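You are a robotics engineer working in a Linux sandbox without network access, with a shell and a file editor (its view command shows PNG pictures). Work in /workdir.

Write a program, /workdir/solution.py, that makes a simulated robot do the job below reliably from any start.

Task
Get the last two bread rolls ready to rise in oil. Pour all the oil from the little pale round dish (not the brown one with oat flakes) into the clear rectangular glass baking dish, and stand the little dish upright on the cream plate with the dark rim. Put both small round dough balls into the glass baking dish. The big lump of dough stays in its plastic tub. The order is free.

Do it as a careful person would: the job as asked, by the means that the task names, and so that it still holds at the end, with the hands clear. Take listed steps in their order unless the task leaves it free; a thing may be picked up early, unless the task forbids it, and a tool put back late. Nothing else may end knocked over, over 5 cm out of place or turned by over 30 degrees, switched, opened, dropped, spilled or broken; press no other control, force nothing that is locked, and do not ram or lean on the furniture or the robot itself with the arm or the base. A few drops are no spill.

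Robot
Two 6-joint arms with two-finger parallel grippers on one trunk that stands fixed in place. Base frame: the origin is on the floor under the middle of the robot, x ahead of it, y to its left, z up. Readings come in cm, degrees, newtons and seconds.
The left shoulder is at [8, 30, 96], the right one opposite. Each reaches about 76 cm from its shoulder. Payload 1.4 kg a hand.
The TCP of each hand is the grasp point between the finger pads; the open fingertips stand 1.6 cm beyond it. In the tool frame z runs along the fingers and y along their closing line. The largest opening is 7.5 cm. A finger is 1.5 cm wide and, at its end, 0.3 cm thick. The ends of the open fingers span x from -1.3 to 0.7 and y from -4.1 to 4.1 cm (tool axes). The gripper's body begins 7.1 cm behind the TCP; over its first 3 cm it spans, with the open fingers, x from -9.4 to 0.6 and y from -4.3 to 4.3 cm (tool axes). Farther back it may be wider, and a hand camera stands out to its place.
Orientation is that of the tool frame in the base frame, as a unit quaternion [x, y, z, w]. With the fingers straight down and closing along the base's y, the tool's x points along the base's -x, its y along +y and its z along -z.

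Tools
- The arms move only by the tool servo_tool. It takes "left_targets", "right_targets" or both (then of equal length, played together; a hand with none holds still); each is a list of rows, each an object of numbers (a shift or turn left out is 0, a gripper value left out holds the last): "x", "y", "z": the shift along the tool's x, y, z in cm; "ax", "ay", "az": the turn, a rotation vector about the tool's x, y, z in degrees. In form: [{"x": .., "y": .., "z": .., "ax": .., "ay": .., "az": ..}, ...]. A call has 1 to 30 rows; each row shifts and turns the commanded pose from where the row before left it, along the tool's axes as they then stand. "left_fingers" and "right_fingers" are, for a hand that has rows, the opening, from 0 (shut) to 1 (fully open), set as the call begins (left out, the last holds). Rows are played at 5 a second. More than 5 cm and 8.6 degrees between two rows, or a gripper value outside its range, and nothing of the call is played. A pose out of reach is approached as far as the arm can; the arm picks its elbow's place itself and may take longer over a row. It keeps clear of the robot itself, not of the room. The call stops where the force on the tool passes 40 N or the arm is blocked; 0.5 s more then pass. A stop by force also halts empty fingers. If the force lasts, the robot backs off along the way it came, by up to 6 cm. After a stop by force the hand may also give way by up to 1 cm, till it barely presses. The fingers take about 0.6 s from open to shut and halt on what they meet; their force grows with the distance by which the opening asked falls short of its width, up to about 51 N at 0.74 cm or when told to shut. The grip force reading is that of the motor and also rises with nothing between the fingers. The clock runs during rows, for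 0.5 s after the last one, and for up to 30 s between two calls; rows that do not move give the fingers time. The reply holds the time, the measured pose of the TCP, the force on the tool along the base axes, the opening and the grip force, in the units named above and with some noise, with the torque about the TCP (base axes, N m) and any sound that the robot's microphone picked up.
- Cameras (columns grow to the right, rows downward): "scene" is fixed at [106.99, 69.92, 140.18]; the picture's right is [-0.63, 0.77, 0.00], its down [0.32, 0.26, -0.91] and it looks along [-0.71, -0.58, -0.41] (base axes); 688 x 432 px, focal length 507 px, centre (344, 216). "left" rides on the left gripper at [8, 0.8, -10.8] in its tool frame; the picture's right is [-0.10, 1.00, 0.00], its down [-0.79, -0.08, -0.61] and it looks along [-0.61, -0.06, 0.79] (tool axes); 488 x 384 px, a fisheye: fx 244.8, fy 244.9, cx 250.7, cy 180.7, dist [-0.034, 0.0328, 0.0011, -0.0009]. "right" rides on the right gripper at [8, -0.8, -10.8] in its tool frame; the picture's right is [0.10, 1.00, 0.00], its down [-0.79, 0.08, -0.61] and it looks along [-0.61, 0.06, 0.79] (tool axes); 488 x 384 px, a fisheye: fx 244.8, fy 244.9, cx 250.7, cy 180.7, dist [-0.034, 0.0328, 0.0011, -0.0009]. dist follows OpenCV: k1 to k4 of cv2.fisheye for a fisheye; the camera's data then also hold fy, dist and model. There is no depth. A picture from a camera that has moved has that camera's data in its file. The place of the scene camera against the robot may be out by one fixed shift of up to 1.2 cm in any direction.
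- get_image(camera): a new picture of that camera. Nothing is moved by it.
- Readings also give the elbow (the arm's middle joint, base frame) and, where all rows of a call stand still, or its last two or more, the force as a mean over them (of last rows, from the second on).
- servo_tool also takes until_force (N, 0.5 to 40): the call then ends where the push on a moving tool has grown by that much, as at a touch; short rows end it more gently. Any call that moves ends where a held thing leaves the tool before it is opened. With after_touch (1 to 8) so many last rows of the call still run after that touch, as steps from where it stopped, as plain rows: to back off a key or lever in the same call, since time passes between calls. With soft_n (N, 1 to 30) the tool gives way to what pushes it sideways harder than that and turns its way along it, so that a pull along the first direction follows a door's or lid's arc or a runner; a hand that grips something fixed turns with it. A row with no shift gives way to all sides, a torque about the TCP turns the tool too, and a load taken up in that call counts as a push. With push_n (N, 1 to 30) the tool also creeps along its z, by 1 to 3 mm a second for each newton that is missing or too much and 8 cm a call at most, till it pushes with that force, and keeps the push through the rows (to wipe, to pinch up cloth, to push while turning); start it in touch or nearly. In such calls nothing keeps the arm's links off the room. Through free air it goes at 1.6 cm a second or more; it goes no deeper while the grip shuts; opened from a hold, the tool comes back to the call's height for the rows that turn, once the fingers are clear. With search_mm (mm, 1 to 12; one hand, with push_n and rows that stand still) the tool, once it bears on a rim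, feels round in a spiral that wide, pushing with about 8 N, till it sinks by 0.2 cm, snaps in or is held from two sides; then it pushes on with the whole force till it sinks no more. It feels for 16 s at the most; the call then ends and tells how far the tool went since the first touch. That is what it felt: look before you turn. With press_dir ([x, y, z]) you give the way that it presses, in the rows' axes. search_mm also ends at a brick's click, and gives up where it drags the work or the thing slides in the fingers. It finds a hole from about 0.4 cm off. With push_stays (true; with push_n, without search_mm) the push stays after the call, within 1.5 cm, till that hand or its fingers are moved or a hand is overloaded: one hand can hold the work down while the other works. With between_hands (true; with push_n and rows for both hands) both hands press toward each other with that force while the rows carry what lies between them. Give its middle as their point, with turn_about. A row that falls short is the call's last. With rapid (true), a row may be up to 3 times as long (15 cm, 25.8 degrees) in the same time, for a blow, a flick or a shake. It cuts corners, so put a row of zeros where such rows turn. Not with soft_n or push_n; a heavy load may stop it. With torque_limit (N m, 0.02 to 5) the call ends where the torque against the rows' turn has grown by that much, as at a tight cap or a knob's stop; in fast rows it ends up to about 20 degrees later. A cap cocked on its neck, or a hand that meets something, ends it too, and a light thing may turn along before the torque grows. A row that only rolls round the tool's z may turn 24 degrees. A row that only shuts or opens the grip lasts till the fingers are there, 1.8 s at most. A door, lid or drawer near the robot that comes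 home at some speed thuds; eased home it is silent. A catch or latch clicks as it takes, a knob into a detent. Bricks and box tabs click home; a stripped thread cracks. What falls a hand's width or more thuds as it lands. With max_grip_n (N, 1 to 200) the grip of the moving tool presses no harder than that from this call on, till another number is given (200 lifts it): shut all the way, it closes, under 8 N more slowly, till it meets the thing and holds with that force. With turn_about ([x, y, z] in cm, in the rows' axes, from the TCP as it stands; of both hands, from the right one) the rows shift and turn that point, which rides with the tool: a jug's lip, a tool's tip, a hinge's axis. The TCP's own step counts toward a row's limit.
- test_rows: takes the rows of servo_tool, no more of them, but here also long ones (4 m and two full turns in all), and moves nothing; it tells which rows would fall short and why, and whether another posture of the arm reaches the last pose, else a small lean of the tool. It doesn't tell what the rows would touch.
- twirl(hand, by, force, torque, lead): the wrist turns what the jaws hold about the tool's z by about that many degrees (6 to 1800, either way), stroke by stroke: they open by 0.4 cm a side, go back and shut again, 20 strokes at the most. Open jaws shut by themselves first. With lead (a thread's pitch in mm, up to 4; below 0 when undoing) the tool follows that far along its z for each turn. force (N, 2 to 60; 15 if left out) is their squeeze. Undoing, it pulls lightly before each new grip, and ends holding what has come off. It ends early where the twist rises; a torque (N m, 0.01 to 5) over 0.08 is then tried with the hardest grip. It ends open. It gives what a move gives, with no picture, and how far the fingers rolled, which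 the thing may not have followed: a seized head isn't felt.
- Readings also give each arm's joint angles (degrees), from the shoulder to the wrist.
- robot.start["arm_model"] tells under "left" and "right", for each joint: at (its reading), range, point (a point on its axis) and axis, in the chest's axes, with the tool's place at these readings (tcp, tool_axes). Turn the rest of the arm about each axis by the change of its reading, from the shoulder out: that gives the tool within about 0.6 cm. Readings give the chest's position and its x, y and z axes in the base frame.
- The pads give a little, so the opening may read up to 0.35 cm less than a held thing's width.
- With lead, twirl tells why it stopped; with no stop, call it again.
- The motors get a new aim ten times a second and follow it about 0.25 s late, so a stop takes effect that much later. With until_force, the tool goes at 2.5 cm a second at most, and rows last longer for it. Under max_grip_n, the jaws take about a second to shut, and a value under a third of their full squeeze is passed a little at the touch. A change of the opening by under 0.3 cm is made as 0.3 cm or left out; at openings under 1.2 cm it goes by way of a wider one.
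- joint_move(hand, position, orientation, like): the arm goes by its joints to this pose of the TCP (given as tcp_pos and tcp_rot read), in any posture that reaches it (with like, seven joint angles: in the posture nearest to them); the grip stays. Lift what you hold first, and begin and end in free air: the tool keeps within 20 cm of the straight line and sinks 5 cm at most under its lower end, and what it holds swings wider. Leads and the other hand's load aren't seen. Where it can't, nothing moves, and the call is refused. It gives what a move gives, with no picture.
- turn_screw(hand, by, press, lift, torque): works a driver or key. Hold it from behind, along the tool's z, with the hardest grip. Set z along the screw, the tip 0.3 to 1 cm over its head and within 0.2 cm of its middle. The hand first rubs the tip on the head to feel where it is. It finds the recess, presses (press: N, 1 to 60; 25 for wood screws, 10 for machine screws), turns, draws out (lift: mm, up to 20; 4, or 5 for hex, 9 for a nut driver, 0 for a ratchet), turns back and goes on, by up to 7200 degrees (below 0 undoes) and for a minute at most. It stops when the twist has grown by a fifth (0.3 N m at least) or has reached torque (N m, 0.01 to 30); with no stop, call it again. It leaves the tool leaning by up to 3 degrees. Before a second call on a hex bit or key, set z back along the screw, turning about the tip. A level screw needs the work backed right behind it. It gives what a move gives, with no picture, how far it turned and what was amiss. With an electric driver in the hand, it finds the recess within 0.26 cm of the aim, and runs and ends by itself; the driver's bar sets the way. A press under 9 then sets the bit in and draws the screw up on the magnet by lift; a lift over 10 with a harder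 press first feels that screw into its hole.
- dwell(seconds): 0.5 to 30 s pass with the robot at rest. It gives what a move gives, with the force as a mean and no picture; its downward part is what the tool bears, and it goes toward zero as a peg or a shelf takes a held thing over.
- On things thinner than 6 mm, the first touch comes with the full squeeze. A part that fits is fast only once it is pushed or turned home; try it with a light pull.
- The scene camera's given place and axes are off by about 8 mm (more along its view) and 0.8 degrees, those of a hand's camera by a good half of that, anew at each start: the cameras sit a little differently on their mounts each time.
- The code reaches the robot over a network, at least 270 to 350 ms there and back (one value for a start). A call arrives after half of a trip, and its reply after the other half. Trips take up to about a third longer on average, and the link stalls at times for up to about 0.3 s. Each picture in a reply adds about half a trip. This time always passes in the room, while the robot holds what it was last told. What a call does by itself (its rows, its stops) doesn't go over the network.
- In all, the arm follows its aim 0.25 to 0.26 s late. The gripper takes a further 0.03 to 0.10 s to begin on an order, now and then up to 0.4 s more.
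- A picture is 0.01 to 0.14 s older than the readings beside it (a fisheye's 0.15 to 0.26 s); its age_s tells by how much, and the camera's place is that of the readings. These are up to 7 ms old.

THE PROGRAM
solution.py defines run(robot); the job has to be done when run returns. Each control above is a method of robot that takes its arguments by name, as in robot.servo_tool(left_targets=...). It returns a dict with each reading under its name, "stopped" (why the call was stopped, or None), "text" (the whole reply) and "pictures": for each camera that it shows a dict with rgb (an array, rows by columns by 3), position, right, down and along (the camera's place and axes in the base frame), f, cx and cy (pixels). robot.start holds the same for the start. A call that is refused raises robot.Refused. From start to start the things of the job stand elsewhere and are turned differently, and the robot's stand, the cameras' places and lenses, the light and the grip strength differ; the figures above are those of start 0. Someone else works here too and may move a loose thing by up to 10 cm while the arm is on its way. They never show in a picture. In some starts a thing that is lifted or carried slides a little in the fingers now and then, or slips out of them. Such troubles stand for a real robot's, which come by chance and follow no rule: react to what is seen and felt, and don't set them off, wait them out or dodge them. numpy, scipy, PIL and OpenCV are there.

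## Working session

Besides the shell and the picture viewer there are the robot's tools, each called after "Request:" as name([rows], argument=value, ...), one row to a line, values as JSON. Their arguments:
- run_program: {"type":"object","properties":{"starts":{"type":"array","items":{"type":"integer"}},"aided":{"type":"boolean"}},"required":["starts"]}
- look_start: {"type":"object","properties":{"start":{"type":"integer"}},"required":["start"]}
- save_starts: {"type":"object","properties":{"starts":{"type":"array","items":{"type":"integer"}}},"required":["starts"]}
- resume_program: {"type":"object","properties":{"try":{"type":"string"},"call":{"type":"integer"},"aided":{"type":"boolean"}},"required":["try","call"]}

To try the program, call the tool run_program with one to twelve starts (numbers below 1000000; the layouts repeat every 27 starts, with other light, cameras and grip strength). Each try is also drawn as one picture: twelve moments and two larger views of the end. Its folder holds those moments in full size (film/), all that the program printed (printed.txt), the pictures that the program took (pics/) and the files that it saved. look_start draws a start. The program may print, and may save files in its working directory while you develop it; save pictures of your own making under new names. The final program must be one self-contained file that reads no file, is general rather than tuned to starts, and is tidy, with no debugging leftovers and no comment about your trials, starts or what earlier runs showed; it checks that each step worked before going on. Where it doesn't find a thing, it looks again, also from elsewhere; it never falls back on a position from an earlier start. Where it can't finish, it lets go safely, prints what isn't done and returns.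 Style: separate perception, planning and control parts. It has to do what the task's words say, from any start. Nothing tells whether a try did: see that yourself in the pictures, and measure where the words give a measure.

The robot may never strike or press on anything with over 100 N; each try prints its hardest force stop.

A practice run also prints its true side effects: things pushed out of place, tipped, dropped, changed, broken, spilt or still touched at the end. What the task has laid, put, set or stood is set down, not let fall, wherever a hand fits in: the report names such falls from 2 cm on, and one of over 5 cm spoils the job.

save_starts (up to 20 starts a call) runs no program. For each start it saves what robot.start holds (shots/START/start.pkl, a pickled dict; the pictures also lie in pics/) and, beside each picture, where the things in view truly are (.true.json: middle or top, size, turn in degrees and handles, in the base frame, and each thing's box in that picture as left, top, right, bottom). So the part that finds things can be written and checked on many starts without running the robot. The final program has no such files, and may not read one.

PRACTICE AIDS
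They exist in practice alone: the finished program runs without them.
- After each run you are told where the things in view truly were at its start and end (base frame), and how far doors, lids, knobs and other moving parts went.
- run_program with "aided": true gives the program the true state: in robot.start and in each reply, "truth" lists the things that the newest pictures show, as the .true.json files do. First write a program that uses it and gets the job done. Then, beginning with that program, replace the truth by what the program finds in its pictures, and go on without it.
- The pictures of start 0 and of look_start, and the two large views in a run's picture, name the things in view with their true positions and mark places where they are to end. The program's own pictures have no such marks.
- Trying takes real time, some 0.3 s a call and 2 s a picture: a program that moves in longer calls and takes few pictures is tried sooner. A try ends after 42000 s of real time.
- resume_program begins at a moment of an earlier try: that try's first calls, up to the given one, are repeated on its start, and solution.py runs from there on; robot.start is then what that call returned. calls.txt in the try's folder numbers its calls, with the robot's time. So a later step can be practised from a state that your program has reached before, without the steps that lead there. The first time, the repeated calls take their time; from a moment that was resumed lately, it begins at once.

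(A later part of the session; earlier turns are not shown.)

```bash
cd /workdir; for s in 0 2 17 19 14 10 22 3; do echo "== $s $(grep -E '^pick' runs/007_start$s/dbg.txt | head -1 | cut -c1-30)"; grep -E 'TRUTH (bowl_at|bowl_pinched|bowl_lifted|pour0|pour_end|plate_at|plate_left)' runs/007_start$s/dbg.txt | sed 's/ balls.*//; s/TRUTH //; s/ bowl / /' | tr '\n' ';'; echo; done; for s in 22 3; do echo == $s; grep -E 'TRUTH (ball_|survey_a)|^ball' runs/007_start$s/dbg.txt | sed 's/ bowl .* balls//; s/glass.*//; s/TRUTH //' | grep -v -E 'hover|near' | head -24; done
```

```text
== 0 pick left 1 67.5 4.30247883459
bowl_at [36.1, 9.3, 91.5] 0;bowl_pinched [35.9, 8.6, 92.0] 14;bowl_lifted [35.4, 8.8, 98.7] 12;pour0 [51.7, 33.5, 99.2] 12;pour_end [53.9, 30.5, 103.4] 112;plate_at [57.1, 4.6, 92.7] 15;plate_left [57.5, 4.5, 91.9] 0;
== 2 pick left 1 15.0 4.73095520746
bowl_at [46.6, 0.8, 91.5] 0;bowl_pinched [46.9, 1.2, 91.6] 3;bowl_lifted [46.0, 1.8, 96.8] 6;pour0 [53.7, 31.7, 98.0] 6;pour_end [57.3, 28.4, 102.1] 116;plate_at [62.0, 0.4, 92.1] 4;plate_left [62.0, 0.4, 91.9] 0;
== 17 pick right 1 15.0 9.8349809493
bowl_at [53.9, -15.5, 91.5] 0;bowl_pinched [54.0, -15.5, 91.7] 5;bowl_lifted [53.3, -15.8, 97.2] 5;pour0 [50.3, 17.1, 98.2] 3;pour_end [52.9, 15.2, 106.8] 106;plate_at [71.5, -10.3, 92.0] 2;plate_left [71.5, -10.3, 91.9] 0;
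== 19 pick right -1 -15.0 9.48718938
bowl_at [42.5, -18.4, 91.5] 0;bowl_pinched [42.4, -18.6, 91.6] 1;bowl_lifted [41.7, -18.7, 97.7] 2;pour0 [52.7, -1.9, 98.4] 1;pour_end [50.7, 2.6, 101.6] 111;plate_at [61.9, -19.8, 92.0] 1;plate_left [61.9, -19.8, 91.9] 0;
== 14 pick left 1 22.5 4.44985159468
bowl_at [43.6, 3.8, 91.5] 0;bowl_pinched [43.4, 3.8, 91.6] 1;bowl_lifted [42.9, 4.1, 97.7] 1;pour0 [56.5, 32.7, 98.6] 0;pour_end [58.6, 30.1, 102.7] 110;plate_at [61.6, 4.8, 92.0] 1;plate_left [61.7, 4.8, 91.9] 0;
== 10 pick right -1 -15.0 5.31527345
bowl_at [51.1, -11.3, 91.5] 0;bowl_pinched [51.2, -11.4, 91.6] 2;bowl_lifted [50.6, -11.7, 97.3] 4;pour0 [55.5, 9.4, 98.2] 2;pour_end [52.4, 12.5, 102.8] 110;plate_at [67.1, -14.8, 92.0] 2;plate_left [67.0, -15.0, 91.9] 0;
== 22 pick right -1 -15.0 7.84442798
bowl_at [44.1, -7.0, 91.5] 0;bowl_pinched [44.2, -7.2, 91.5] 1;bowl_lifted [43.5, -7.5, 97.4] 2;pour0 [49.5, 19.5, 97.4] 3;pour_end [46.8, 23.8, 106.6] 112;plate_at [62.7, -4.5, 92.1] 4;plate_left [61.6, -5.9, 91.9] 0;
== 3 pick right -1 -15.0 13.4149294
bowl_at [36.1, -14.0, 91.5] 0;bowl_pinched [35.9, -14.2, 91.7] 4;bowl_lifted [35.4, -14.2, 98.4] 4;pour0 [45.8, 17.8, 98.5] 3;pour_end [42.2, 20.8, 102.5] 109;plate_at [56.8, -5.0, 92.2] 4;plate_left [56.8, -4.9, 91.9] 0;
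== 22
ball pick [ 15.   5. -30.] room 2.2 lift 0.5 margin 15.1
ball_at [[60.9, 41.1, 91.5], [48.0, 40.9, 91.5]] 
ball_lifted [[60.9, 41.1, 91.5], [48.1, 40.9, 99.4]] 
ball place [43.03 19.68 92.4 ] room 3.1 lift 0.0 margin 28.1 tipped 6
ball_over [[60.9, 41.1, 91.5], [43.3, 19.4, 99.3]] 
ball_down [[60.9, 41.1, 91.5], [43.3, 19.4, 92.1]] 
survey_after [[60.9, 41.1, 91.5], [43.4, 19.4, 92.0]] 
ball pick [-45.  50.  15.] room 1.8 lift 0.7 margin 50.1
ball_at [[60.9, 41.1, 91.5], [43.4, 19.4, 92.0]] 
ball_lifted [[64.0, 40.7, 91.8], [43.4, 19.4, 92.0]] 
ball place [57.78 23.72 92.4 ] room 3.0 lift 0.0 margin 72.4 tipped 5
ball_over [[63.6, 40.6, 91.6], [43.4, 19.4, 92.0]] 
ball_down [[63.6, 40.6, 91.6], [43.4, 19.4, 92.0]] 
survey_after [[63.6, 40.6, 91.6], [43.4, 19.4, 92.0]] 
ball pick [-45.  55.  15.] room 1.3 lift 0.7 margin 46.5
ball_at [[63.6, 40.6, 91.6], [43.4, 19.4, 92.0]] 
ball_lifted [[63.3, 40.4, 99.2], [43.4, 19.4, 92.0]] 
ball place [57.78 23.72 92.4 ] room 3.0 lift 0.0 margin 72.1 tipped 10
ball_over [[56.7, 23.9, 92.2], [43.4, 19.4, 92.0]] 
ball_down [[56.8, 23.8, 92.0], [43.4, 19.4, 92.0]] 
survey_after [[56.7, 23.9, 92.0], [43.4, 19.4, 92.0]] 
== 3
ball pick [ 0. 20.  0.] room 2.3 lift 0.3 margin 43.1
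ball_at [[55.9, 41.1, 91.5], [43.0, 40.9, 91.5]] 
ball_lifted [[55.9, 41.1, 91.5], [43.0, 40.1, 98.4]] 
ball place [41.21 20.76 92.4 ] room 3.9 lift 0.0 margin 43.0 tipped 0
ball_over [[55.9, 41.1, 91.5], [41.4, 21.1, 99.3]] 
ball_down [[55.9, 41.1, 91.5], [41.6, 21.1, 92.0]] 
survey_after [[55.9, 41.1, 91.5], [41.6, 21.1, 92.0]] 
ball pick [ 0. 20.  0.] room 3.2 lift 0.3 margin 25.1
ball_at [[55.9, 41.1, 91.5], [41.6, 21.1, 92.0]] 
ball_lifted [[55.9, 40.7, 91.6], [41.6, 21.1, 92.0]] 
ball place [48.54 17.37 92.4 ] room 3.1 lift 0.0 margin 36.6 tipped 1
ball_over [[55.9, 40.7, 91.6], [41.6, 21.1, 92.0]] 
ball_down [[55.9, 40.7, 91.6], [41.6, 21.1, 92.0]] 
survey_after [[55.9, 40.7, 91.6], [41.6, 21.1, 92.0]] 
ball pick [ 0. 20.  0.] room 2.8 lift 0.3 margin 25.3
ball_at [[55.9, 40.7, 91.6], [41.6, 21.1, 92.0]] 
ball_lifted [[55.7, 39.8, 91.6], [41.6, 21.1, 92.0]] 
ball place [51.19 20.24 92.4 ] room 4.8 lift 0.0 margin 34.1 tipped 1
ball_over [[55.7, 39.8, 91.6], [41.6, 21.1, 92.0]] 
ball_down [[55.7, 39.8, 91.6], [41.6, 21.1, 92.0]] 
survey_after [[55.7, 39.8, 91.6], [41.6, 21.1, 92.0]] 
ball pick [ 0. 20.  0.] room 2.0 lift 0.3 margin 26.4
ball_at [[55.7, 39.8, 91.6], [41.6, 21.1, 92.0]] 
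ball_lifted [[55.8, 39.3, 91.6], [41.6, 21.1, 92.0]] 
```

```bash
cd /workdir && ls && ls runs && wc -l src/*.py *.py && cat src/a_geom.py src/c_plan.py
```

```text
cam.py
data.py
kin.py
logv.py
mont.py
pics
rec.py
runs
shots
solution.py
src
start0
tab.py
v
003_start17
004_start4
005_start4
006_start4
007_start0
007_start10
007_start14
007_start17
007_start19
007_start2
007_start22
007_start3
   81 src/a_geom.py
  271 src/c_plan.py
   51 src/d_ctrl.py
  144 src/e_aided.py
   48 cam.py
   18 data.py
   36 kin.py
   17 logv.py
   14 mont.py
   12 rec.py
  559 solution.py
   10 tab.py
 1261 total
import itertools
from dataclasses import dataclass, field

import cv2
import numpy as np
from scipy import ndimage, optimize
from scipy.spatial.transform import Rotation

WORKTOP = 90.0
BOWL_RADIUS, BOWL_HEIGHT, BOWL_WALL, BOWL_SLOPE = 4.2, 3.0, 0.3, 15.0
PLATE_RADIUS, PLATE_HEIGHT, PLATE_FLOOR = 8.9, 1.9, 0.4
GLASS_RIM, GLASS_CORNER, GLASS_HANDLE = np.array([16.3, 11.2]), 4.0, 19.7
GLASS_HEIGHT, GLASS_FLOOR = 5.5, 0.5
BALL_RADIUS, BALL_MIDDLE = 2.4, 1.9
FULL_OPENING = 7.5
UP = np.array([0.0, 0.0, 1.0])


def rot(vector):
    return Rotation.from_rotvec(np.asarray(vector, float), degrees=True).as_matrix()


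def rotvec(matrix):
    return Rotation.from_matrix(matrix).as_rotvec(degrees=True)


def pose(position=(0, 0, 0), axes=np.eye(3)):
    position, axes = np.asarray(position, float), np.asarray(axes, float)
    result = np.zeros(np.broadcast_shapes(position.shape[:-1], axes.shape[:-2]) + (4, 4))
    result[..., :3, :3], result[..., :3, 3], result[..., 3, 3] = axes, position, 1
    return result


def shifted(frame, shift):
    return pose(frame[..., :3, 3] + shift, frame[..., :3, :3])


def apply(frame, points):
    return np.asarray(points, float) @ np.swapaxes(frame[..., :3, :3], -1, -2) + frame[..., None, :3, 3]


def inverse(frame):
    return np.linalg.inv(frame)


def unit(vector):
    return vector / np.linalg.norm(vector, axis=-1, keepdims=True)


def distance(a, b):
    return float(np.hypot(a[0] - b[0], a[1] - b[1]))


def tool_axes(heading, tilt, roll=0.0):
    """Fingers down, tilted toward the heading and rolled about themselves."""
    angles = np.stack(np.broadcast_arrays(heading, 180 - np.asarray(tilt, float), roll), -1)
    return Rotation.from_euler("ZYZ", angles, degrees=True).as_matrix()


def rounded_box_distance(points, half, corner):
    q = np.abs(points) - (np.asarray(half) - corner)
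    return np.linalg.norm(np.maximum(q, 0), axis=-1) + np.minimum(q.max(-1), 0) - corner


def glass_frame(glass):
    return pose([glass[0], glass[1], WORKTOP], rot([0, 0, glass[2]]))


def depth_in_glass(places, glass):
    """How far inside the glass dish's rim these places lie, seen from above."""
    local = (np.asarray(places)[..., :2] - glass[:2]) @ rot([0, 0, glass[2]])[:2, :2]
    return -rounded_box_distance(local, GLASS_RIM, GLASS_CORNER)


@dataclass
class World:
    """Where the things were last seen: x and y, and for the glass dish also its turn."""
    bowl: np.ndarray = None
    plate: np.ndarray = None
    glass: np.ndarray = None
    balls: list = field(default_factory=list)


PINCH_LEAN, PINCH_DEPTH, PINCH_OPENING = 50.0, 1.3, 2.6
CARRY_LIFT, POUR_TILT = 7.7, 112.0


class Kinematics:
    """Joint model of one arm, for whole batches of poses."""
    STRAIGHT_ELBOW = 20.0

    def __init__(self, start, hand):
        model = start["arm_model"][hand]
        chest = np.array(start["chest position"])
        used = np.linalg.norm(model["axis"], axis=1) > 0.5
        self.home = np.array(model["at"])[used]
        self.limits = np.array(model["range"])[used]
        self.limits[2, 0] = self.STRAIGHT_ELBOW
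        self.points = np.array(model["point"])[used] + chest
        self.axes = unit(np.array(model["axis"])[used])
        self.tool = pose(model["tcp"] + chest, rot(rotvec(np.array(model["tool_axes"]).T)))
        self.base = self.points[0, :2]

    def heading(self, position):
        position = np.asarray(position)
        return np.degrees(np.arctan2(position[..., 1] - self.base[1], position[..., 0] - self.base[0]))

    def forward(self, joints):
        frame = np.tile(np.eye(4), (len(joints), 1, 1))
        points, axes = [], []
        for point, axis, angle in zip(self.points, self.axes, (joints - self.home).T):
            points.append(frame[:, :3, :3] @ point + frame[:, :3, 3])
            axes.append(frame[:, :3, :3] @ axis)
            turn = rot(angle[:, None] * axis)
            frame = frame @ pose(point - turn @ point, turn)
        return frame @ self.tool, np.stack(points, 1), np.stack(axes, 1)

    def solve(self, poses):
        joints = np.tile([0.0, 30, 85, 30, 90, 0], (len(poses), 1))
        joints[:, 0] = self.heading(poses[:, :3, 3]) * self.axes[0, 2]
        for _ in range(18):
            now, points, axes = self.forward(joints)
            turn = np.radians(rotvec(poses[:, :3, :3] @ now[:, :3, :3].transpose(0, 2, 1)))
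            error = np.concatenate([poses[:, :3, 3] - now[:, :3, 3], 20 * turn], 1)
            jacobian = np.concatenate([np.cross(axes, now[:, None, :3, 3] - points), 20 * axes], 2)
            normal = jacobian @ jacobian.transpose(0, 2, 1) + np.eye(6)
            step = np.degrees(np.linalg.solve(normal, jacobian @ error[..., None])[..., 0])
            step *= 30 / np.maximum(30, np.abs(step).max(1, keepdims=True))
            joints = np.clip(joints + step, self.limits[:, 0] - 5, self.limits[:, 1] + 5)
        return joints, np.linalg.norm(error, axis=1)

    def margin(self, poses):
        """Degrees left to the nearest joint limit; negative when out of reach."""
        poses = np.asarray(poses)
        joints, error = self.solve(poses.reshape(-1, 4, 4))
        left = np.minimum(joints - self.limits[:, 0], self.limits[:, 1] - joints).min(1)
        return np.where(error < 0.1, left, -10 - error).reshape(poses.shape[:-2])


def hand_points(opening):
    """Points on the fingers, the gripper's body and the camera, in the tool frame."""
    sections = np.array([[1.6, -0.7, 0.4, 0.3], [0, -1.3, 0.7, 0.6], [-2, -3.0, 0.8, 1.2],
                         [-4.5, -5.5, 1.0, 2.2], [-6, -9.4, 1.0, 2.6], [-7.1, -9.4, 1.0, 2.6]])
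    points = []
    for z in np.linspace(1.6, -7.1, 9):
        back, front, thick = (np.interp(-z, -sections[:, 0], column) for column in sections[:, 1:].T)
        points += itertools.product(np.linspace(back, front, 3),
                                    [s * (opening / 2 + t) for s in (-1, 1) for t in (0, thick)], [z])
    points += itertools.product([-9.4, -4.4, 0.6], [-4.3, 0, 4.3], [-7.1, -10.1])
    points += itertools.product([-7.4, -1.4], [-3, 3], [-13, -16, -20])
    points += itertools.product([2, 4, 6], [0], [-11.7])
    points += [(8.7 + x, y, -11.7 + z) for x, z in ((1.5, 0), (-1.5, 0), (0, 1.5), (0, -1.5)) for y in (-1.9, 1.9)]
    return np.array(points)


PINCHING_HAND = hand_points(0.5)


def glass_clearance(points, glass):
    local = apply(inverse(glass_frame(glass)), points)
    above = local[..., 2] - GLASS_HEIGHT
    inside = depth_in_glass(points, glass) - 0.7 - 1.4 * np.clip(-above / GLASS_HEIGHT, 0, 1)
    outside = rounded_box_distance(local[..., :2], (GLASS_HANDLE, GLASS_RIM[1] + 0.7), 6.5)
    return corner_distance(np.maximum(inside, outside), above)


def column_clearance(points, place, radius, height):
    return corner_distance(np.linalg.norm(points[..., :2] - place[:2], axis=-1) - radius,
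                           points[..., 2] - WORKTOP - height)


def corner_distance(sideways, above):
    return np.hypot(np.maximum(sideways, 0), np.maximum(above, 0)) + np.minimum(np.maximum(sideways, above), 0)


def clearance(poses, points, glass=None, bowl=None, plate=None, balls=()):
    """Least distance between the given things and the tool's points, for each pose."""
    placed = apply(poses, points)
    columns = [(bowl, BOWL_RADIUS, BOWL_HEIGHT + PLATE_FLOOR), (plate, PLATE_RADIUS, PLATE_HEIGHT)]
    columns += [(ball, BALL_RADIUS + 0.2, 2 * BALL_MIDDLE + GLASS_FLOOR) for ball in balls]
    rooms = [column_clearance(placed, *column) for column in columns if column[0] is not None]
    if glass is not None:
        rooms.append(glass_clearance(placed, glass))
    return np.min(rooms, axis=(0, -1))


def grid(*axes):
    return np.array(list(itertools.product(*axes)), float)


def spin(degrees):
    return rot(np.multiply.outer(degrees, UP))


def bowl_pinch(side):
    """Tool pose that pinches the bowl's wall on one side, in the bowl's frame (rim centre, x ahead)."""
    slope, lean = np.radians(BOWL_SLOPE), np.radians(PINCH_LEAN)
    across = np.array([0, np.cos(slope), -side * np.sin(slope)])
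    along = -np.cos(lean) * up_the_wall(side) + np.sin(lean) * np.array([1.0, 0, 0])
    position = np.array([-0.6, side * (BOWL_RADIUS - BOWL_WALL / 2), 0]) - (PINCH_DEPTH - 1.35) * up_the_wall(side)
    return pose(position, np.column_stack([np.cross(across, along), across, along]))


def up_the_wall(side):
    return np.array([0, side * np.sin(np.radians(BOWL_SLOPE)), np.cos(np.radians(BOWL_SLOPE))])


def bowl_points():
    rings = [(BOWL_RADIUS, 0), (3.5, -2), (2.2, -BOWL_HEIGHT)]
    return np.concatenate([spin(np.arange(0, 360, 22.5)) @ [radius, 0, z] for radius, z in rings])


def plan_bowl_pick(kinematics, world, side):
    """The bowl's heading for the pinch, and the room that the hand has there."""
    swing = np.arange(-60, 61, 7.5)
    headings = kinematics.heading(world.bowl) + side * 15 + swing
    poses = pose([*world.bowl, WORKTOP + BOWL_HEIGHT], spin(headings)) @ bowl_pinch(side)
    room = clearance(poses, hand_points(PINCH_OPENING), world.glass, None, world.plate, world.balls)
    margin = np.minimum(kinematics.margin(poses), kinematics.margin(shifted(poses, CARRY_LIFT * UP)))
    score = np.where(margin > 3, np.minimum(room, 4) + 0.1 * np.minimum(margin, 15) - 0.01 * np.abs(swing), -np.inf)
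    best = np.argmax(score)
    return headings[best], room[best] if margin[best] > 3 else -np.inf


def pour_poses(option, tilts, in_bowl):
    """Tool poses that tip the bowl over one point of its rim, as low as the glass dish allows."""
    x, y, first_heading, last_heading, direction = option
    lip = BOWL_RADIUS * spin(direction)[:, 0]
    headings = np.interp(tilts, [15, POUR_TILT], [first_heading, last_heading])
    axes = spin(headings) @ rot(np.outer(tilts, np.cross(UP, unit(lip))))
    bowl = pose(np.array([x, y, 0]) - axes @ lip, axes)
    lowest = apply(bowl, np.concatenate([bowl_points(), apply(in_bowl, PINCHING_HAND)]))[..., 2].min(1)
    return shifted(bowl, np.outer(WORKTOP + GLASS_HEIGHT + 2.2 - lowest, UP)) @ in_bowl


def plan_pour(kinematics, glass, in_bowl):
    """Where and how to tip the bowl, and how far the oil then lands from the glass dish's wall."""
    side = np.sign(in_bowl[1, 3])
    choices = grid(np.arange(-10, 10.1, 2), np.arange(-6, 6.1, 2), (15, 40), (0, 15, 30), (95, 110, 125))
    places = apply(glass_frame(glass), choices[:, :3] * [1, 1, 0])[:, :2]
    headings = kinematics.heading(places)[:, None] + side * choices[:, 2:4]
    options = np.column_stack([places, headings, -side * choices[:, 4]])
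    toward = spin(options[:, 2] + options[:, 4])[:, :2, 0]
    room = np.minimum(depth_in_glass(places - 1.5 * toward, glass), depth_in_glass(places + 2.5 * toward, glass))
    order = np.argsort(-room)
    for group in np.array_split(order, 8):
        poses = [pour_poses(option, np.linspace(0, POUR_TILT, 5), in_bowl) for option in options[group]]
        margin = kinematics.margin(poses).min(1)
        if margin.max() > 5:
            best = group[np.argmax(np.where(margin > 5, room[group] + 0.1 * np.minimum(margin, 15), -np.inf))]
            return options[best], room[best]
    return None, -np.inf


def plan_bowl_place(kinematics, world, in_bowl):
    """The bowl's pose on the plate, near its middle, and the room that the hand has there."""
    side = np.sign(in_bowl[1, 3])
    choices = grid(np.arange(-60, 61, 7.5), (0, 0.75, 1.5, 2.25))
    heading = kinematics.heading(world.plate)
    middle = np.array([*world.plate, WORKTOP + PLATE_FLOOR + BOWL_HEIGHT])
    bowls = pose(middle - np.outer(choices[:, 1], spin(heading)[:, 0]), spin(heading + side * 25 + choices[:, 0]))
    poses = bowls @ in_bowl
    room = clearance(poses, hand_points(PINCH_OPENING), world.glass, balls=world.balls)
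    margin = kinematics.margin(poses)
    score = np.minimum(room, 4) + 0.15 * np.minimum(margin, 20) - 0.01 * np.abs(choices[:, 0]) - 0.8 * choices[:, 1]
    best = np.argmax(np.where(margin > 3, score, -np.inf))
    return bowls[best], room[best] if margin[best] > 3 else -np.inf


def rate_oil_job(kinematics, world, side, full):
    """How comfortably one arm, pinching on one side, picks up, pours and sets down."""
    rating = min(plan_bowl_pick(kinematics, world, side)[1], 3.0)
    if rating < 0.3:
        return -np.inf
    if full:
        rating += min(plan_pour(kinematics, world.glass, bowl_pinch(side))[1], 8.0)
    return rating + np.clip(plan_bowl_place(kinematics, world, bowl_pinch(side))[1], -6.0, 3.0)


def plan_ball_pick(kinematics, world, ball, opening):
    """Tool pose round the ball, and the room that the hand has there."""
    middle = np.array([*ball, WORKTOP + BALL_MIDDLE])
    choices = grid(np.arange(-45, 46, 15), np.arange(5, 56, 5), np.arange(-90, 91, 15))
    axes = tool_axes(kinematics.heading(middle) + choices[:, 0], choices[:, 1], choices[:, 2])
    points = hand_points(opening)
    fingers = points[:, 2] > -7.2
    lift = np.maximum(0, WORKTOP + 0.6 - apply(pose(middle, axes), points[fingers])[..., 2].min(1))
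    poses = pose(middle + axes[:, :, 2] * (lift / axes[:, 2, 2])[:, None], axes)
    others = [other for other in world.balls if distance(other, ball) > BALL_RADIUS]
    room = np.minimum(clearance(poses, points, world.glass, world.bowl, world.plate, others),
                      apply(poses, points[~fingers])[..., 2].min(1) - WORKTOP + 0.5)
    margin = kinematics.margin(poses)
    score = (2 * np.minimum(room, 2.0) - 3 * np.maximum(lift - 0.5, 0) + 0.15 * np.minimum(margin, 15)
             - np.abs(choices - [0, 20, 0]) @ [0.01, 0.02, 0.005])
    best = np.argmax(np.where(margin > 3, score, -np.inf))
    print('ball pick', choices[best], 'room %.1f lift %.1f margin %.1f' % (room[best], lift[best], margin[best]))
    return poses[best], room[best] if margin[best] > 3 else -np.inf


def plan_ball_place(kinematics, world, picked, in_tool, opening):
    """Tool pose that rests the ball on the glass dish's floor, much as it lay, and the room there."""
    choices = grid(np.arange(-10, 10.1, 2.5), (-3, 0, 3), np.arange(10, 51, 5), np.arange(-90, 91, 15))
    places = apply(glass_frame(world.glass), choices[:, :3] * [1, 1, 0] + [0, 0, GLASS_FLOOR + BALL_MIDDLE])
    axes = tool_axes(kinematics.heading(places), choices[:, 2], choices[:, 3])
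    tipped = np.degrees(np.arccos(np.clip(axes[:, 2] @ picked[2, :3], -1, 1)))
    places, axes, tipped = (values[tipped < 35] for values in (places, axes, tipped))
    poses, points = pose(places - axes @ in_tool, axes), hand_points(opening)
    lift = np.maximum(0, WORKTOP + GLASS_FLOOR + 0.4 - apply(poses, points)[..., 2].min(1))
    poses = shifted(poses, np.outer(lift, UP))
    room = np.minimum(clearance(poses, points, world.glass, world.bowl, world.plate, world.balls),
                      depth_in_glass(places, world.glass) - 2 - BALL_RADIUS)
    for other in world.balls:
        room = np.minimum(room, np.linalg.norm(places[:, :2] - other, axis=1) - 2 * BALL_RADIUS)
    margin = kinematics.margin(poses)
    score = 2 * np.minimum(room, 3.0) - 3 * lift + 0.15 * np.minimum(margin, 15) - 0.04 * tipped
    if not any(depth_in_glass(other, world.glass) > 0 for other in world.balls):
        score += 0.15 * np.minimum(np.linalg.norm(places[:, :2] - world.glass[:2], axis=1), 5.0)
    best = np.argmax(np.where(margin > 3, score, -np.inf))
    print('ball place', places[best], 'room %.1f lift %.1f margin %.1f tipped %.0f' % (room[best], lift[best], margin[best], tipped[best]))
    return poses[best], room[best] if margin[best] > 3 else -np.inf


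def viewpoint(kinematics, target, back, height, tilt):
    """Tool pose from which the hand's camera looks down on the target, past the fingertips."""
    heading = kinematics.heading(target)
    reach = np.clip(distance(target, kinematics.base) - back, 24.0, 46.0)
    position = np.array([*kinematics.base, WORKTOP + height]) + reach * spin(heading)[:, 0]
    return reachable_near(kinematics, pose(position, tool_axes(heading, tilt)))


def reachable_near(kinematics, goal, need=5.0):
    """The goal, tilted outward about the TCP as little as is needed to reach it."""
    axis = rot([0, 0, kinematics.heading(goal[:3, 3])]) @ np.array([0, -1.0, 0])
    options = pose(goal[:3, 3], rot(np.outer(np.arange(0, 41, 2.0), axis)) @ goal[:3, :3])
    margin = kinematics.margin(options)
    return options[np.argmax(np.minimum(margin, need))]


def eased_path(waypoints, speed, turn_speed):
    """Poses at the row rate along straight legs, starting and ending gently."""
    legs = [max(np.linalg.norm(b[:3, 3] - a[:3, 3]) / speed,
                np.linalg.norm(rotvec(a[:3, :3].T @ b[:3, :3])) / turn_speed, 1e-6)
            for a, b in zip(waypoints, waypoints[1:])]
    knots = np.concatenate([[0], np.cumsum(legs)])
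    count = int(np.ceil(knots[-1] * 5 * np.pi / 2)) + 1
    path = []
    for time in knots[-1] * (1 - np.cos(np.linspace(0, np.pi, count + 1)[1:])) / 2:
        leg = min(np.searchsorted(knots, time, "right") - 1, len(legs) - 1)
        a, b, part = waypoints[leg], waypoints[leg + 1], (time - knots[leg]) / legs[leg]
        path.append(pose(a[:3, 3] + part * (b[:3, 3] - a[:3, 3]),
                         a[:3, :3] @ rot(part * rotvec(a[:3, :3].T @ b[:3, :3]))))
    return path
```

```bash
cd /workdir && cat src/d_ctrl.py rec.py src/e_aided.py cam.py logv.py mont.py data.py
```

```text
class Arm:
    """Moves one hand through poses in the base frame and keeps its readings."""

    def __init__(self, robot, hand):
        self.robot, self.hand = robot, hand
        self.side = 1 if hand == "left" else -1
        self.kinematics = Kinematics(robot.start, hand)
        self.read(robot.start)
        self.aim = self.pose

    def read(self, reply):
        axes = Rotation.from_quat(reply[self.hand + "_tcp_rot"]).as_matrix()
        self.pose = pose(reply[self.hand + "_tcp_pos"], axes)
        self.opening = reply[self.hand + "_gripper_width"]
        self.stopped = reply["stopped"]
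        self.reply = reply

    def play(self, path, opening=None, **options):
        steps = [inverse(a) @ b for a, b in zip([self.aim, *path], path)]
        rows = [dict(zip(("x", "y", "z", "ax", "ay", "az"), map(float, [*step[:3, 3], *rotvec(step[:3, :3])])))
                for step in steps]
        if opening is not None:
            options[self.hand + "_fingers"] = float(opening / FULL_OPENING)
        for first in range(0, len(rows), 30):
            self.read(self.robot.servo_tool(**{self.hand + "_targets": rows[first:first + 30]}, **options))
            if self.stopped:
                break
        lag = inverse(path[-1]) @ self.pose
        arrived = not self.stopped and np.linalg.norm(lag[:3, 3]) < 2.5 and np.linalg.norm(rotvec(lag[:3, :3])) < 5
        self.aim = path[-1] if arrived else self.pose
        r = self.reply  # DEBUG
        print('  %s t=%.1f aim %s lag %s %s open %.2f F %s %s' % (self.hand, r['time_s'], path[-1][:3, 3], self.pose[:3, 3] - path[-1][:3, 3], rotvec(self.pose[:3, :3] @ path[-1][:3, :3].T), self.opening, r[self.hand + '_wrist_force'], self.stopped or ''))  # DEBUG
        return arrived

    def move(self, *waypoints, speed=18.0, turn_speed=38.0, **options):
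        return self.play(eased_path([self.aim, *waypoints], speed, turn_speed), **options)

    def ahead_of(self, goal):
        """The aim that takes the hand to the goal while the joints lag as they do now."""
        return pose(goal[:3, 3] + self.aim[:3, 3] - self.pose[:3, 3],
                    goal[:3, :3] @ self.pose[:3, :3].T @ self.aim[:3, :3])

    def settle(self, goal, tolerance=0.2, tries=3):
        for _ in range(tries):
            if np.linalg.norm(goal[:3, 3] - self.pose[:3, 3]) > tolerance:
                self.move(self.ahead_of(goal), speed=4.0, turn_speed=10.0)

    def grip(self, opening, rows=4, **options):
        return self.play([self.aim] * rows, opening, **options)
import pickle as _pk
class Rec:
    """development only: logs every call and reply"""
    def __init__(s,r):
        s._r=r; s.start=r.start; s.Refused=r.Refused; s.log=[('start',{},r.start)]
    def __getattr__(s,n):
        f=getattr(s._r,n)
        def g(*a,**k):
            o=f(*a,**k); s.log.append((n,dict(k,_a=a),o)); return o
        return g
    def save(s):
        _pk.dump(s.log,open('log.pkl','wb'))


np.set_printoptions(precision=2, suppress=True, linewidth=200)


def run(robot):
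    robot = Rec(robot)
    import contextlib
    try:
        with open('dbg.txt', 'w') as f, contextlib.redirect_stdout(f):
            go(robot)
    finally:
        robot.save()


def go(robot):
    L, R = Arm(robot, 'left'), Arm(robot, 'right')
    W = World()
    T = {}

    def pic(tag, *cams):
        for c in cams:
            r = robot.get_image(camera=c if isinstance(c, str) else c.hand)
            robot.log[-1][1]['tag'] = tag
            balls = []
            for t in r['truth']:
                if t['name'] == 'dough ball':
                    balls.append(t)
                else:
                    T[t['name']] = t
            if len(balls) == 2:
                T['balls'] = balls
        g = T['glass baking dish']
        W.glass = np.array([*g['centre'][:2], (g['yaw'] + 90) % 180 - 90])
        W.bowl = np.array(T['oil dish']['centre'][:2]); W.plate = np.array(T['side plate']['centre'][:2])
        W.balls = [np.array(t['centre'][:2]) for t in T['balls']]
        b = T['oil dish']
        print('TRUTH', tag, 'bowl', b['centre'], b['tilt'], 'balls', [t['centre'] for t in T['balls']], 'glass', W.glass, 'plate', W.plate)

    def park(a):
        a.move(reachable_near(a.kinematics, pose([28, a.side * 46, 112], tool_axes(a.side * 5, 20))), opening=7.5)

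    pic('first', 'scene')
    for a in L, R:
        if a.pose[2, 3] < 99:
            a.move(shifted(a.pose, (99 - a.pose[2, 3]) * UP))
    L.move(viewpoint(L.kinematics, W.glass[:2] + [0, 6], 18, 25, 22))
    pic('survey_glass', L)
    park(L)
    R.move(viewpoint(R.kinematics, W.bowl, 5, 20, 20))
    pic('survey_bowl', R, 'scene')
    rates = {(a, s): rate_oil_job(a.kinematics, W, s, True) + 0.1 * (s == a.side) + 0.3 * (a is R) for a in (L, R) for s in (-1, 1)}
    print({(a.hand, s): round(float(v), 1) for (a, s), v in rates.items()})
    A, side = max(rates, key=rates.get)
    O = L if A is R else R
    if A is L:
        park(R)
    G = bowl_pinch(side)
    for k in range(4):
        seen = W.bowl
        h, room = plan_bowl_pick(A.kinematics, W, side)
        print('pick', A.hand, side, h - A.kinematics.heading(W.bowl), room)
        B = pose([*W.bowl, 93], spin(h))
        up = B[:3, :3] @ up_the_wall(side)
        A.move(shifted(B @ G, 9 * UP), opening=PINCH_OPENING)
        A.move(shifted(B @ G, 5.5 * up))
        pic('bowl_hover', A)
        if distance(seen, W.bowl) > 0.5:
            continue
        A.move(shifted(B @ G, 2.5 * up), speed=6)
        A.settle(shifted(B @ G, 2.5 * up), 0.3, 1)
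        pic('bowl_near', A)
        if distance(seen, W.bowl) < 0.5:
            break
    A.move(A.ahead_of(shifted(B @ G, 0.3 * up)), speed=4)
    A.settle(B @ G)
    pic('bowl_at', A)
    A.grip(0, 5)
    pic('bowl_pinched', A)
    A.move(shifted(B @ G, CARRY_LIFT * UP), speed=6)
    pic('bowl_lifted', A, 'scene')
    option, room = plan_pour(A.kinematics, W.glass, G)
    print('pour', option, room)
    path = list(pour_poses(option, np.linspace(0, POUR_TILT, 57), G))
    A.move(path[0], speed=10)
    pic('pour0', A, O, 'scene')
    A.play(path[1:15])
    pic('pour28', 'scene')
    A.play(path[15:])
    robot.dwell(seconds=3)
    pic('pour_end', A, 'scene')
    A.play(path[-3::-3] + [path[0]])
    P, room = plan_bowl_place(A.kinematics, W, G)
    print('place', P[:3, 3], room)
    A.move(reachable_near(A.kinematics, shifted(P @ G, 7.5 * UP)))
    pic('plate_high', A)
    P, room = plan_bowl_place(A.kinematics, W, G)
    A.move(reachable_near(A.kinematics, shifted(P @ G, 3.5 * UP)))
    pic('plate_hover', A)
    A.move(A.ahead_of(P @ G), speed=3)
    A.settle(P @ G, 0.3, 2)
    pic('plate_at', A)
    A.grip(PINCH_OPENING)
    up = P[:3, :3] @ up_the_wall(side)
    A.move(reachable_near(A.kinematics, shifted(P @ G, 4.5 * up)), speed=6)
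    pic('plate_left', A)
    A.move(reachable_near(A.kinematics, shifted(P @ G, 9 * UP)), viewpoint(A.kinematics, W.plate, 14, 20, 20), opening=7.5)
    pic('plate_check', A, 'scene')
    if A is R:
        park(R)
    L.move(viewpoint(L.kinematics, W.glass[:2] + [0, 6], 18, 25, 22))
    pic('survey_balls', L)
    for k in range(5):
        balls = sorted([b for b in W.balls if depth_in_glass(b, W.glass) < 0], key=lambda b: b[0])
        if not balls:
            break
        ball = balls[0]
        P, room = plan_ball_pick(L.kinematics, W, ball, 6.6)
        L.move(reachable_near(L.kinematics, shifted(P, 9 * UP)), opening=6.6)
        pic('ball_hover', L)
        L.move(reachable_near(L.kinematics, shifted(P, 4.5 * UP)))
        pic('ball_near', L)
        if min(distance(b, ball) for b in W.balls) > 0.5:
            L.move(reachable_near(L.kinematics, shifted(P, 9 * UP)))
            continue
        L.move(L.ahead_of(shifted(P, 0.3 * UP)), speed=6)
        L.settle(P, 0.3)
        pic('ball_at', L)
        L.grip(4.0)
        picked = L.pose
        in_tool = apply(inverse(L.pose), [[*ball, WORKTOP + BALL_MIDDLE]])[0]
        L.move(reachable_near(L.kinematics, shifted(P, 8 * UP)), speed=10)
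        pic('ball_lifted', L)
        W.balls = [b for b in W.balls if distance(b, ball) > 3]
        Q, room = plan_ball_place(L.kinematics, W, picked, in_tool, 6.0)
        L.move(reachable_near(L.kinematics, shifted(Q, 7.5 * UP)))
        pic('ball_over', L)
        L.move(Q, speed=8)
        L.settle(Q, 0.4, 1)
        pic('ball_down', L)
        L.grip(6.0)
        L.move(reachable_near(L.kinematics, shifted(Q, 8 * UP)), speed=10)
        L.move(viewpoint(L.kinematics, W.glass[:2] + [0, 6], 18, 25, 22), opening=7.5)
        pic('survey_after', L, 'scene')
import numpy as np, cv2
class Cam:
    def __init__(s,p):
        s.rgb=p['rgb']; s.pos=np.array(p['position'],float)
        s.R=np.array([p['right'],p['down'],p['along']],float).T
        s.f=np.array([p['f'],p.get('fy',p['f'])]); s.c=np.array([p['cx'],p['cy']]); s.k=p.get('dist')
    def proj(s,P):
        X=(np.asarray(P,float)-s.pos)@s.R
        if s.k is None: return X[...,:2]/X[...,2:]*s.f+s.c-0.5
        r=np.hypot(X[...,0],X[...,1])+1e-9; t=np.arctan2(r,X[...,2]); t2=t*t;k=s.k
        d=t*(1+t2*(k[0]+t2*(k[1]+t2*(k[2]+t2*k[3]))))
        return X[...,:2]*(d/r)[...,None]*s.f+s.c-0.5
    def ray(s,uv):
        m=(np.asarray(uv,float)+0.5-s.c)/s.f
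        if s.k is None: X=np.concatenate([m,np.ones_like(m[...,:1])],-1)
        else:
            d=np.hypot(m[...,0],m[...,1])+1e-9;t=d.copy();k=s.k
            for i in range(8):
                t2=t*t; t=d/(1+t2*(k[0]+t2*(k[1]+t2*(k[2]+t2*k[3]))))
            X=np.concatenate([m*(np.sin(t)/d)[...,None],np.cos(t)[...,None]],-1)
        X=X@s.R.T
        return X/np.linalg.norm(X,axis=-1,keepdims=True)
    def hit(s,uv,z):
        r=s.ray(uv); return s.pos+r*((z-s.pos[2])/r[...,2])[...,None]
def circ(c,r,z,n=60):
    a=np.linspace(0,2*np.pi,n,endpoint=False)
    return np.c_[c[0]+r*np.cos(a),c[1]+r*np.sin(a),np.full(n,z)]
def rrect(c,yaw,a,b,r,z,n=8):
    pts=[]
    for k,(sx,sy) in enumerate([(1,1),(-1,1),(-1,-1),(1,-1)]):
        t=np.linspace(0,np.pi/2,n)+k*np.pi/2
        pts.append(np.c_[sx*(a-r)+r*np.cos(t),sy*(b-r)+r*np.sin(t)])
    p=np.concatenate(pts); p=np.r_[p,p[:1]]
    d=np.r_[0,np.cumsum(np.linalg.norm(np.diff(p,axis=0),axis=1))]; u=np.linspace(0,d[-1],160,endpoint=False)
    p=np.c_[np.interp(u,d,p[:,0]),np.interp(u,d,p[:,1])]
    y=np.radians(yaw); R=np.array([[np.cos(y),-np.sin(y)],[np.sin(y),np.cos(y)]])
    return np.c_[p@R.T+np.array(c[:2]),np.full(len(p),z)]
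def draw(im,uv,sc=1,col=(0,255,0),closed=True):
    cv2.polylines(im,[np.round(((uv+0.5)*sc-0.5)*16).astype(np.int32)],closed,col,1,cv2.LINE_AA,4)
def overlay(p,truth,sc=2):
    C=Cam(p); im=cv2.resize(p['rgb'],None,fx=sc,fy=sc,interpolation=cv2.INTER_CUBIC)
    for t in truth:
        n=t['name']
        if n=='oil dish': draw(im,C.proj(circ(t['centre'],4.2,t['foot_top_z'][1])),sc)
        if n=='side plate': draw(im,C.proj(circ(t['centre'],8.9,91.9)),sc)
        if n=='dough ball': draw(im,C.proj(circ(t['centre'],2.4,t['centre'][2])),sc)
        if n=='glass baking dish': draw(im,C.proj(rrect(t['centre'],t['yaw'],19.7,11.9,5,95.5)),sc)
    return im
import pickle,sys,cv2,numpy as np
from mont import mont
def load(run):
    import glob
    d=sorted(glob.glob(f'runs/{run}*'))[-1]
    return pickle.load(open(d+'/log.pkl','rb'))
def pics(L,cam=None):
    out=[]
    for i,(n,k,o) in enumerate(L):
        for c,p in o.get('pictures',{}).items():
            if (cam is None and c!='scene') or c==cam: out.append((i,c,p))
    return out
if __name__=='__main__':
    L=load(sys.argv[1]); cam=sys.argv[2] if sys.argv[2]!='h' else None
    P=[p for p in pics(L,cam) if p[0]>0]
    if len(sys.argv)>3: P=[p for p in P if p[0] in map(int,sys.argv[3:])]
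    cv2.imwrite('v/a.png',mont([p['rgb'] for i,c,p in P],min(len(P),3 if cam=='scene' or len(P)<=6 else 4),[f'{i}{c[0]}' for i,c,p in P])[:,:,::-1])
import pickle,sys,numpy as np,cv2
def mont(ims,cols,labels=None):
    h,w=ims[0].shape[:2]
    rows=(len(ims)+cols-1)//cols
    o=np.zeros((rows*h,cols*w,3),np.uint8)
    for k,im in enumerate(ims):
        im=im.copy()
        if labels: cv2.putText(im,str(labels[k]),(5,20),0,0.7,(255,255,0),2)
        o[k//cols*h:k//cols*h+h,k%cols*w:k%cols*w+w]=im
    return o
if __name__=='__main__':
    cam=sys.argv[1]; ids=[int(a) for a in sys.argv[3:]]
    ims=[pickle.load(open(f'shots/{i}/start.pkl','rb'))['pictures'][cam]['rgb'] for i in ids]
    cv2.imwrite(sys.argv[2],mont(ims,3 if cam=='scene' else 4,ids)[:,:,::-1])
import pickle,json,os
def shot(i):
    s=pickle.load(open(f'shots/{i}/start.pkl','rb'))
    t={}
    for c in('scene','left','right'):
        for th in json.load(open(f'shots/{i}/pics/000_{c}.true.json'))['things']:
            t[(th['name'],str(th.get('centre')))]=th
    return s,tdict(t.values())
def tdict(ths):
    T={'balls':[]}
    for th in ths:
        n=th['name']
        if n=='oil dish':T['bowl']=th
        elif n=='side plate':T['plate']=th
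        elif n=='glass baking dish':T['glass']=th
        elif n=='dough ball':T['balls'].append(th)
    return T
def ids(): return sorted(int(d) for d in os.listdir('shots'))
```

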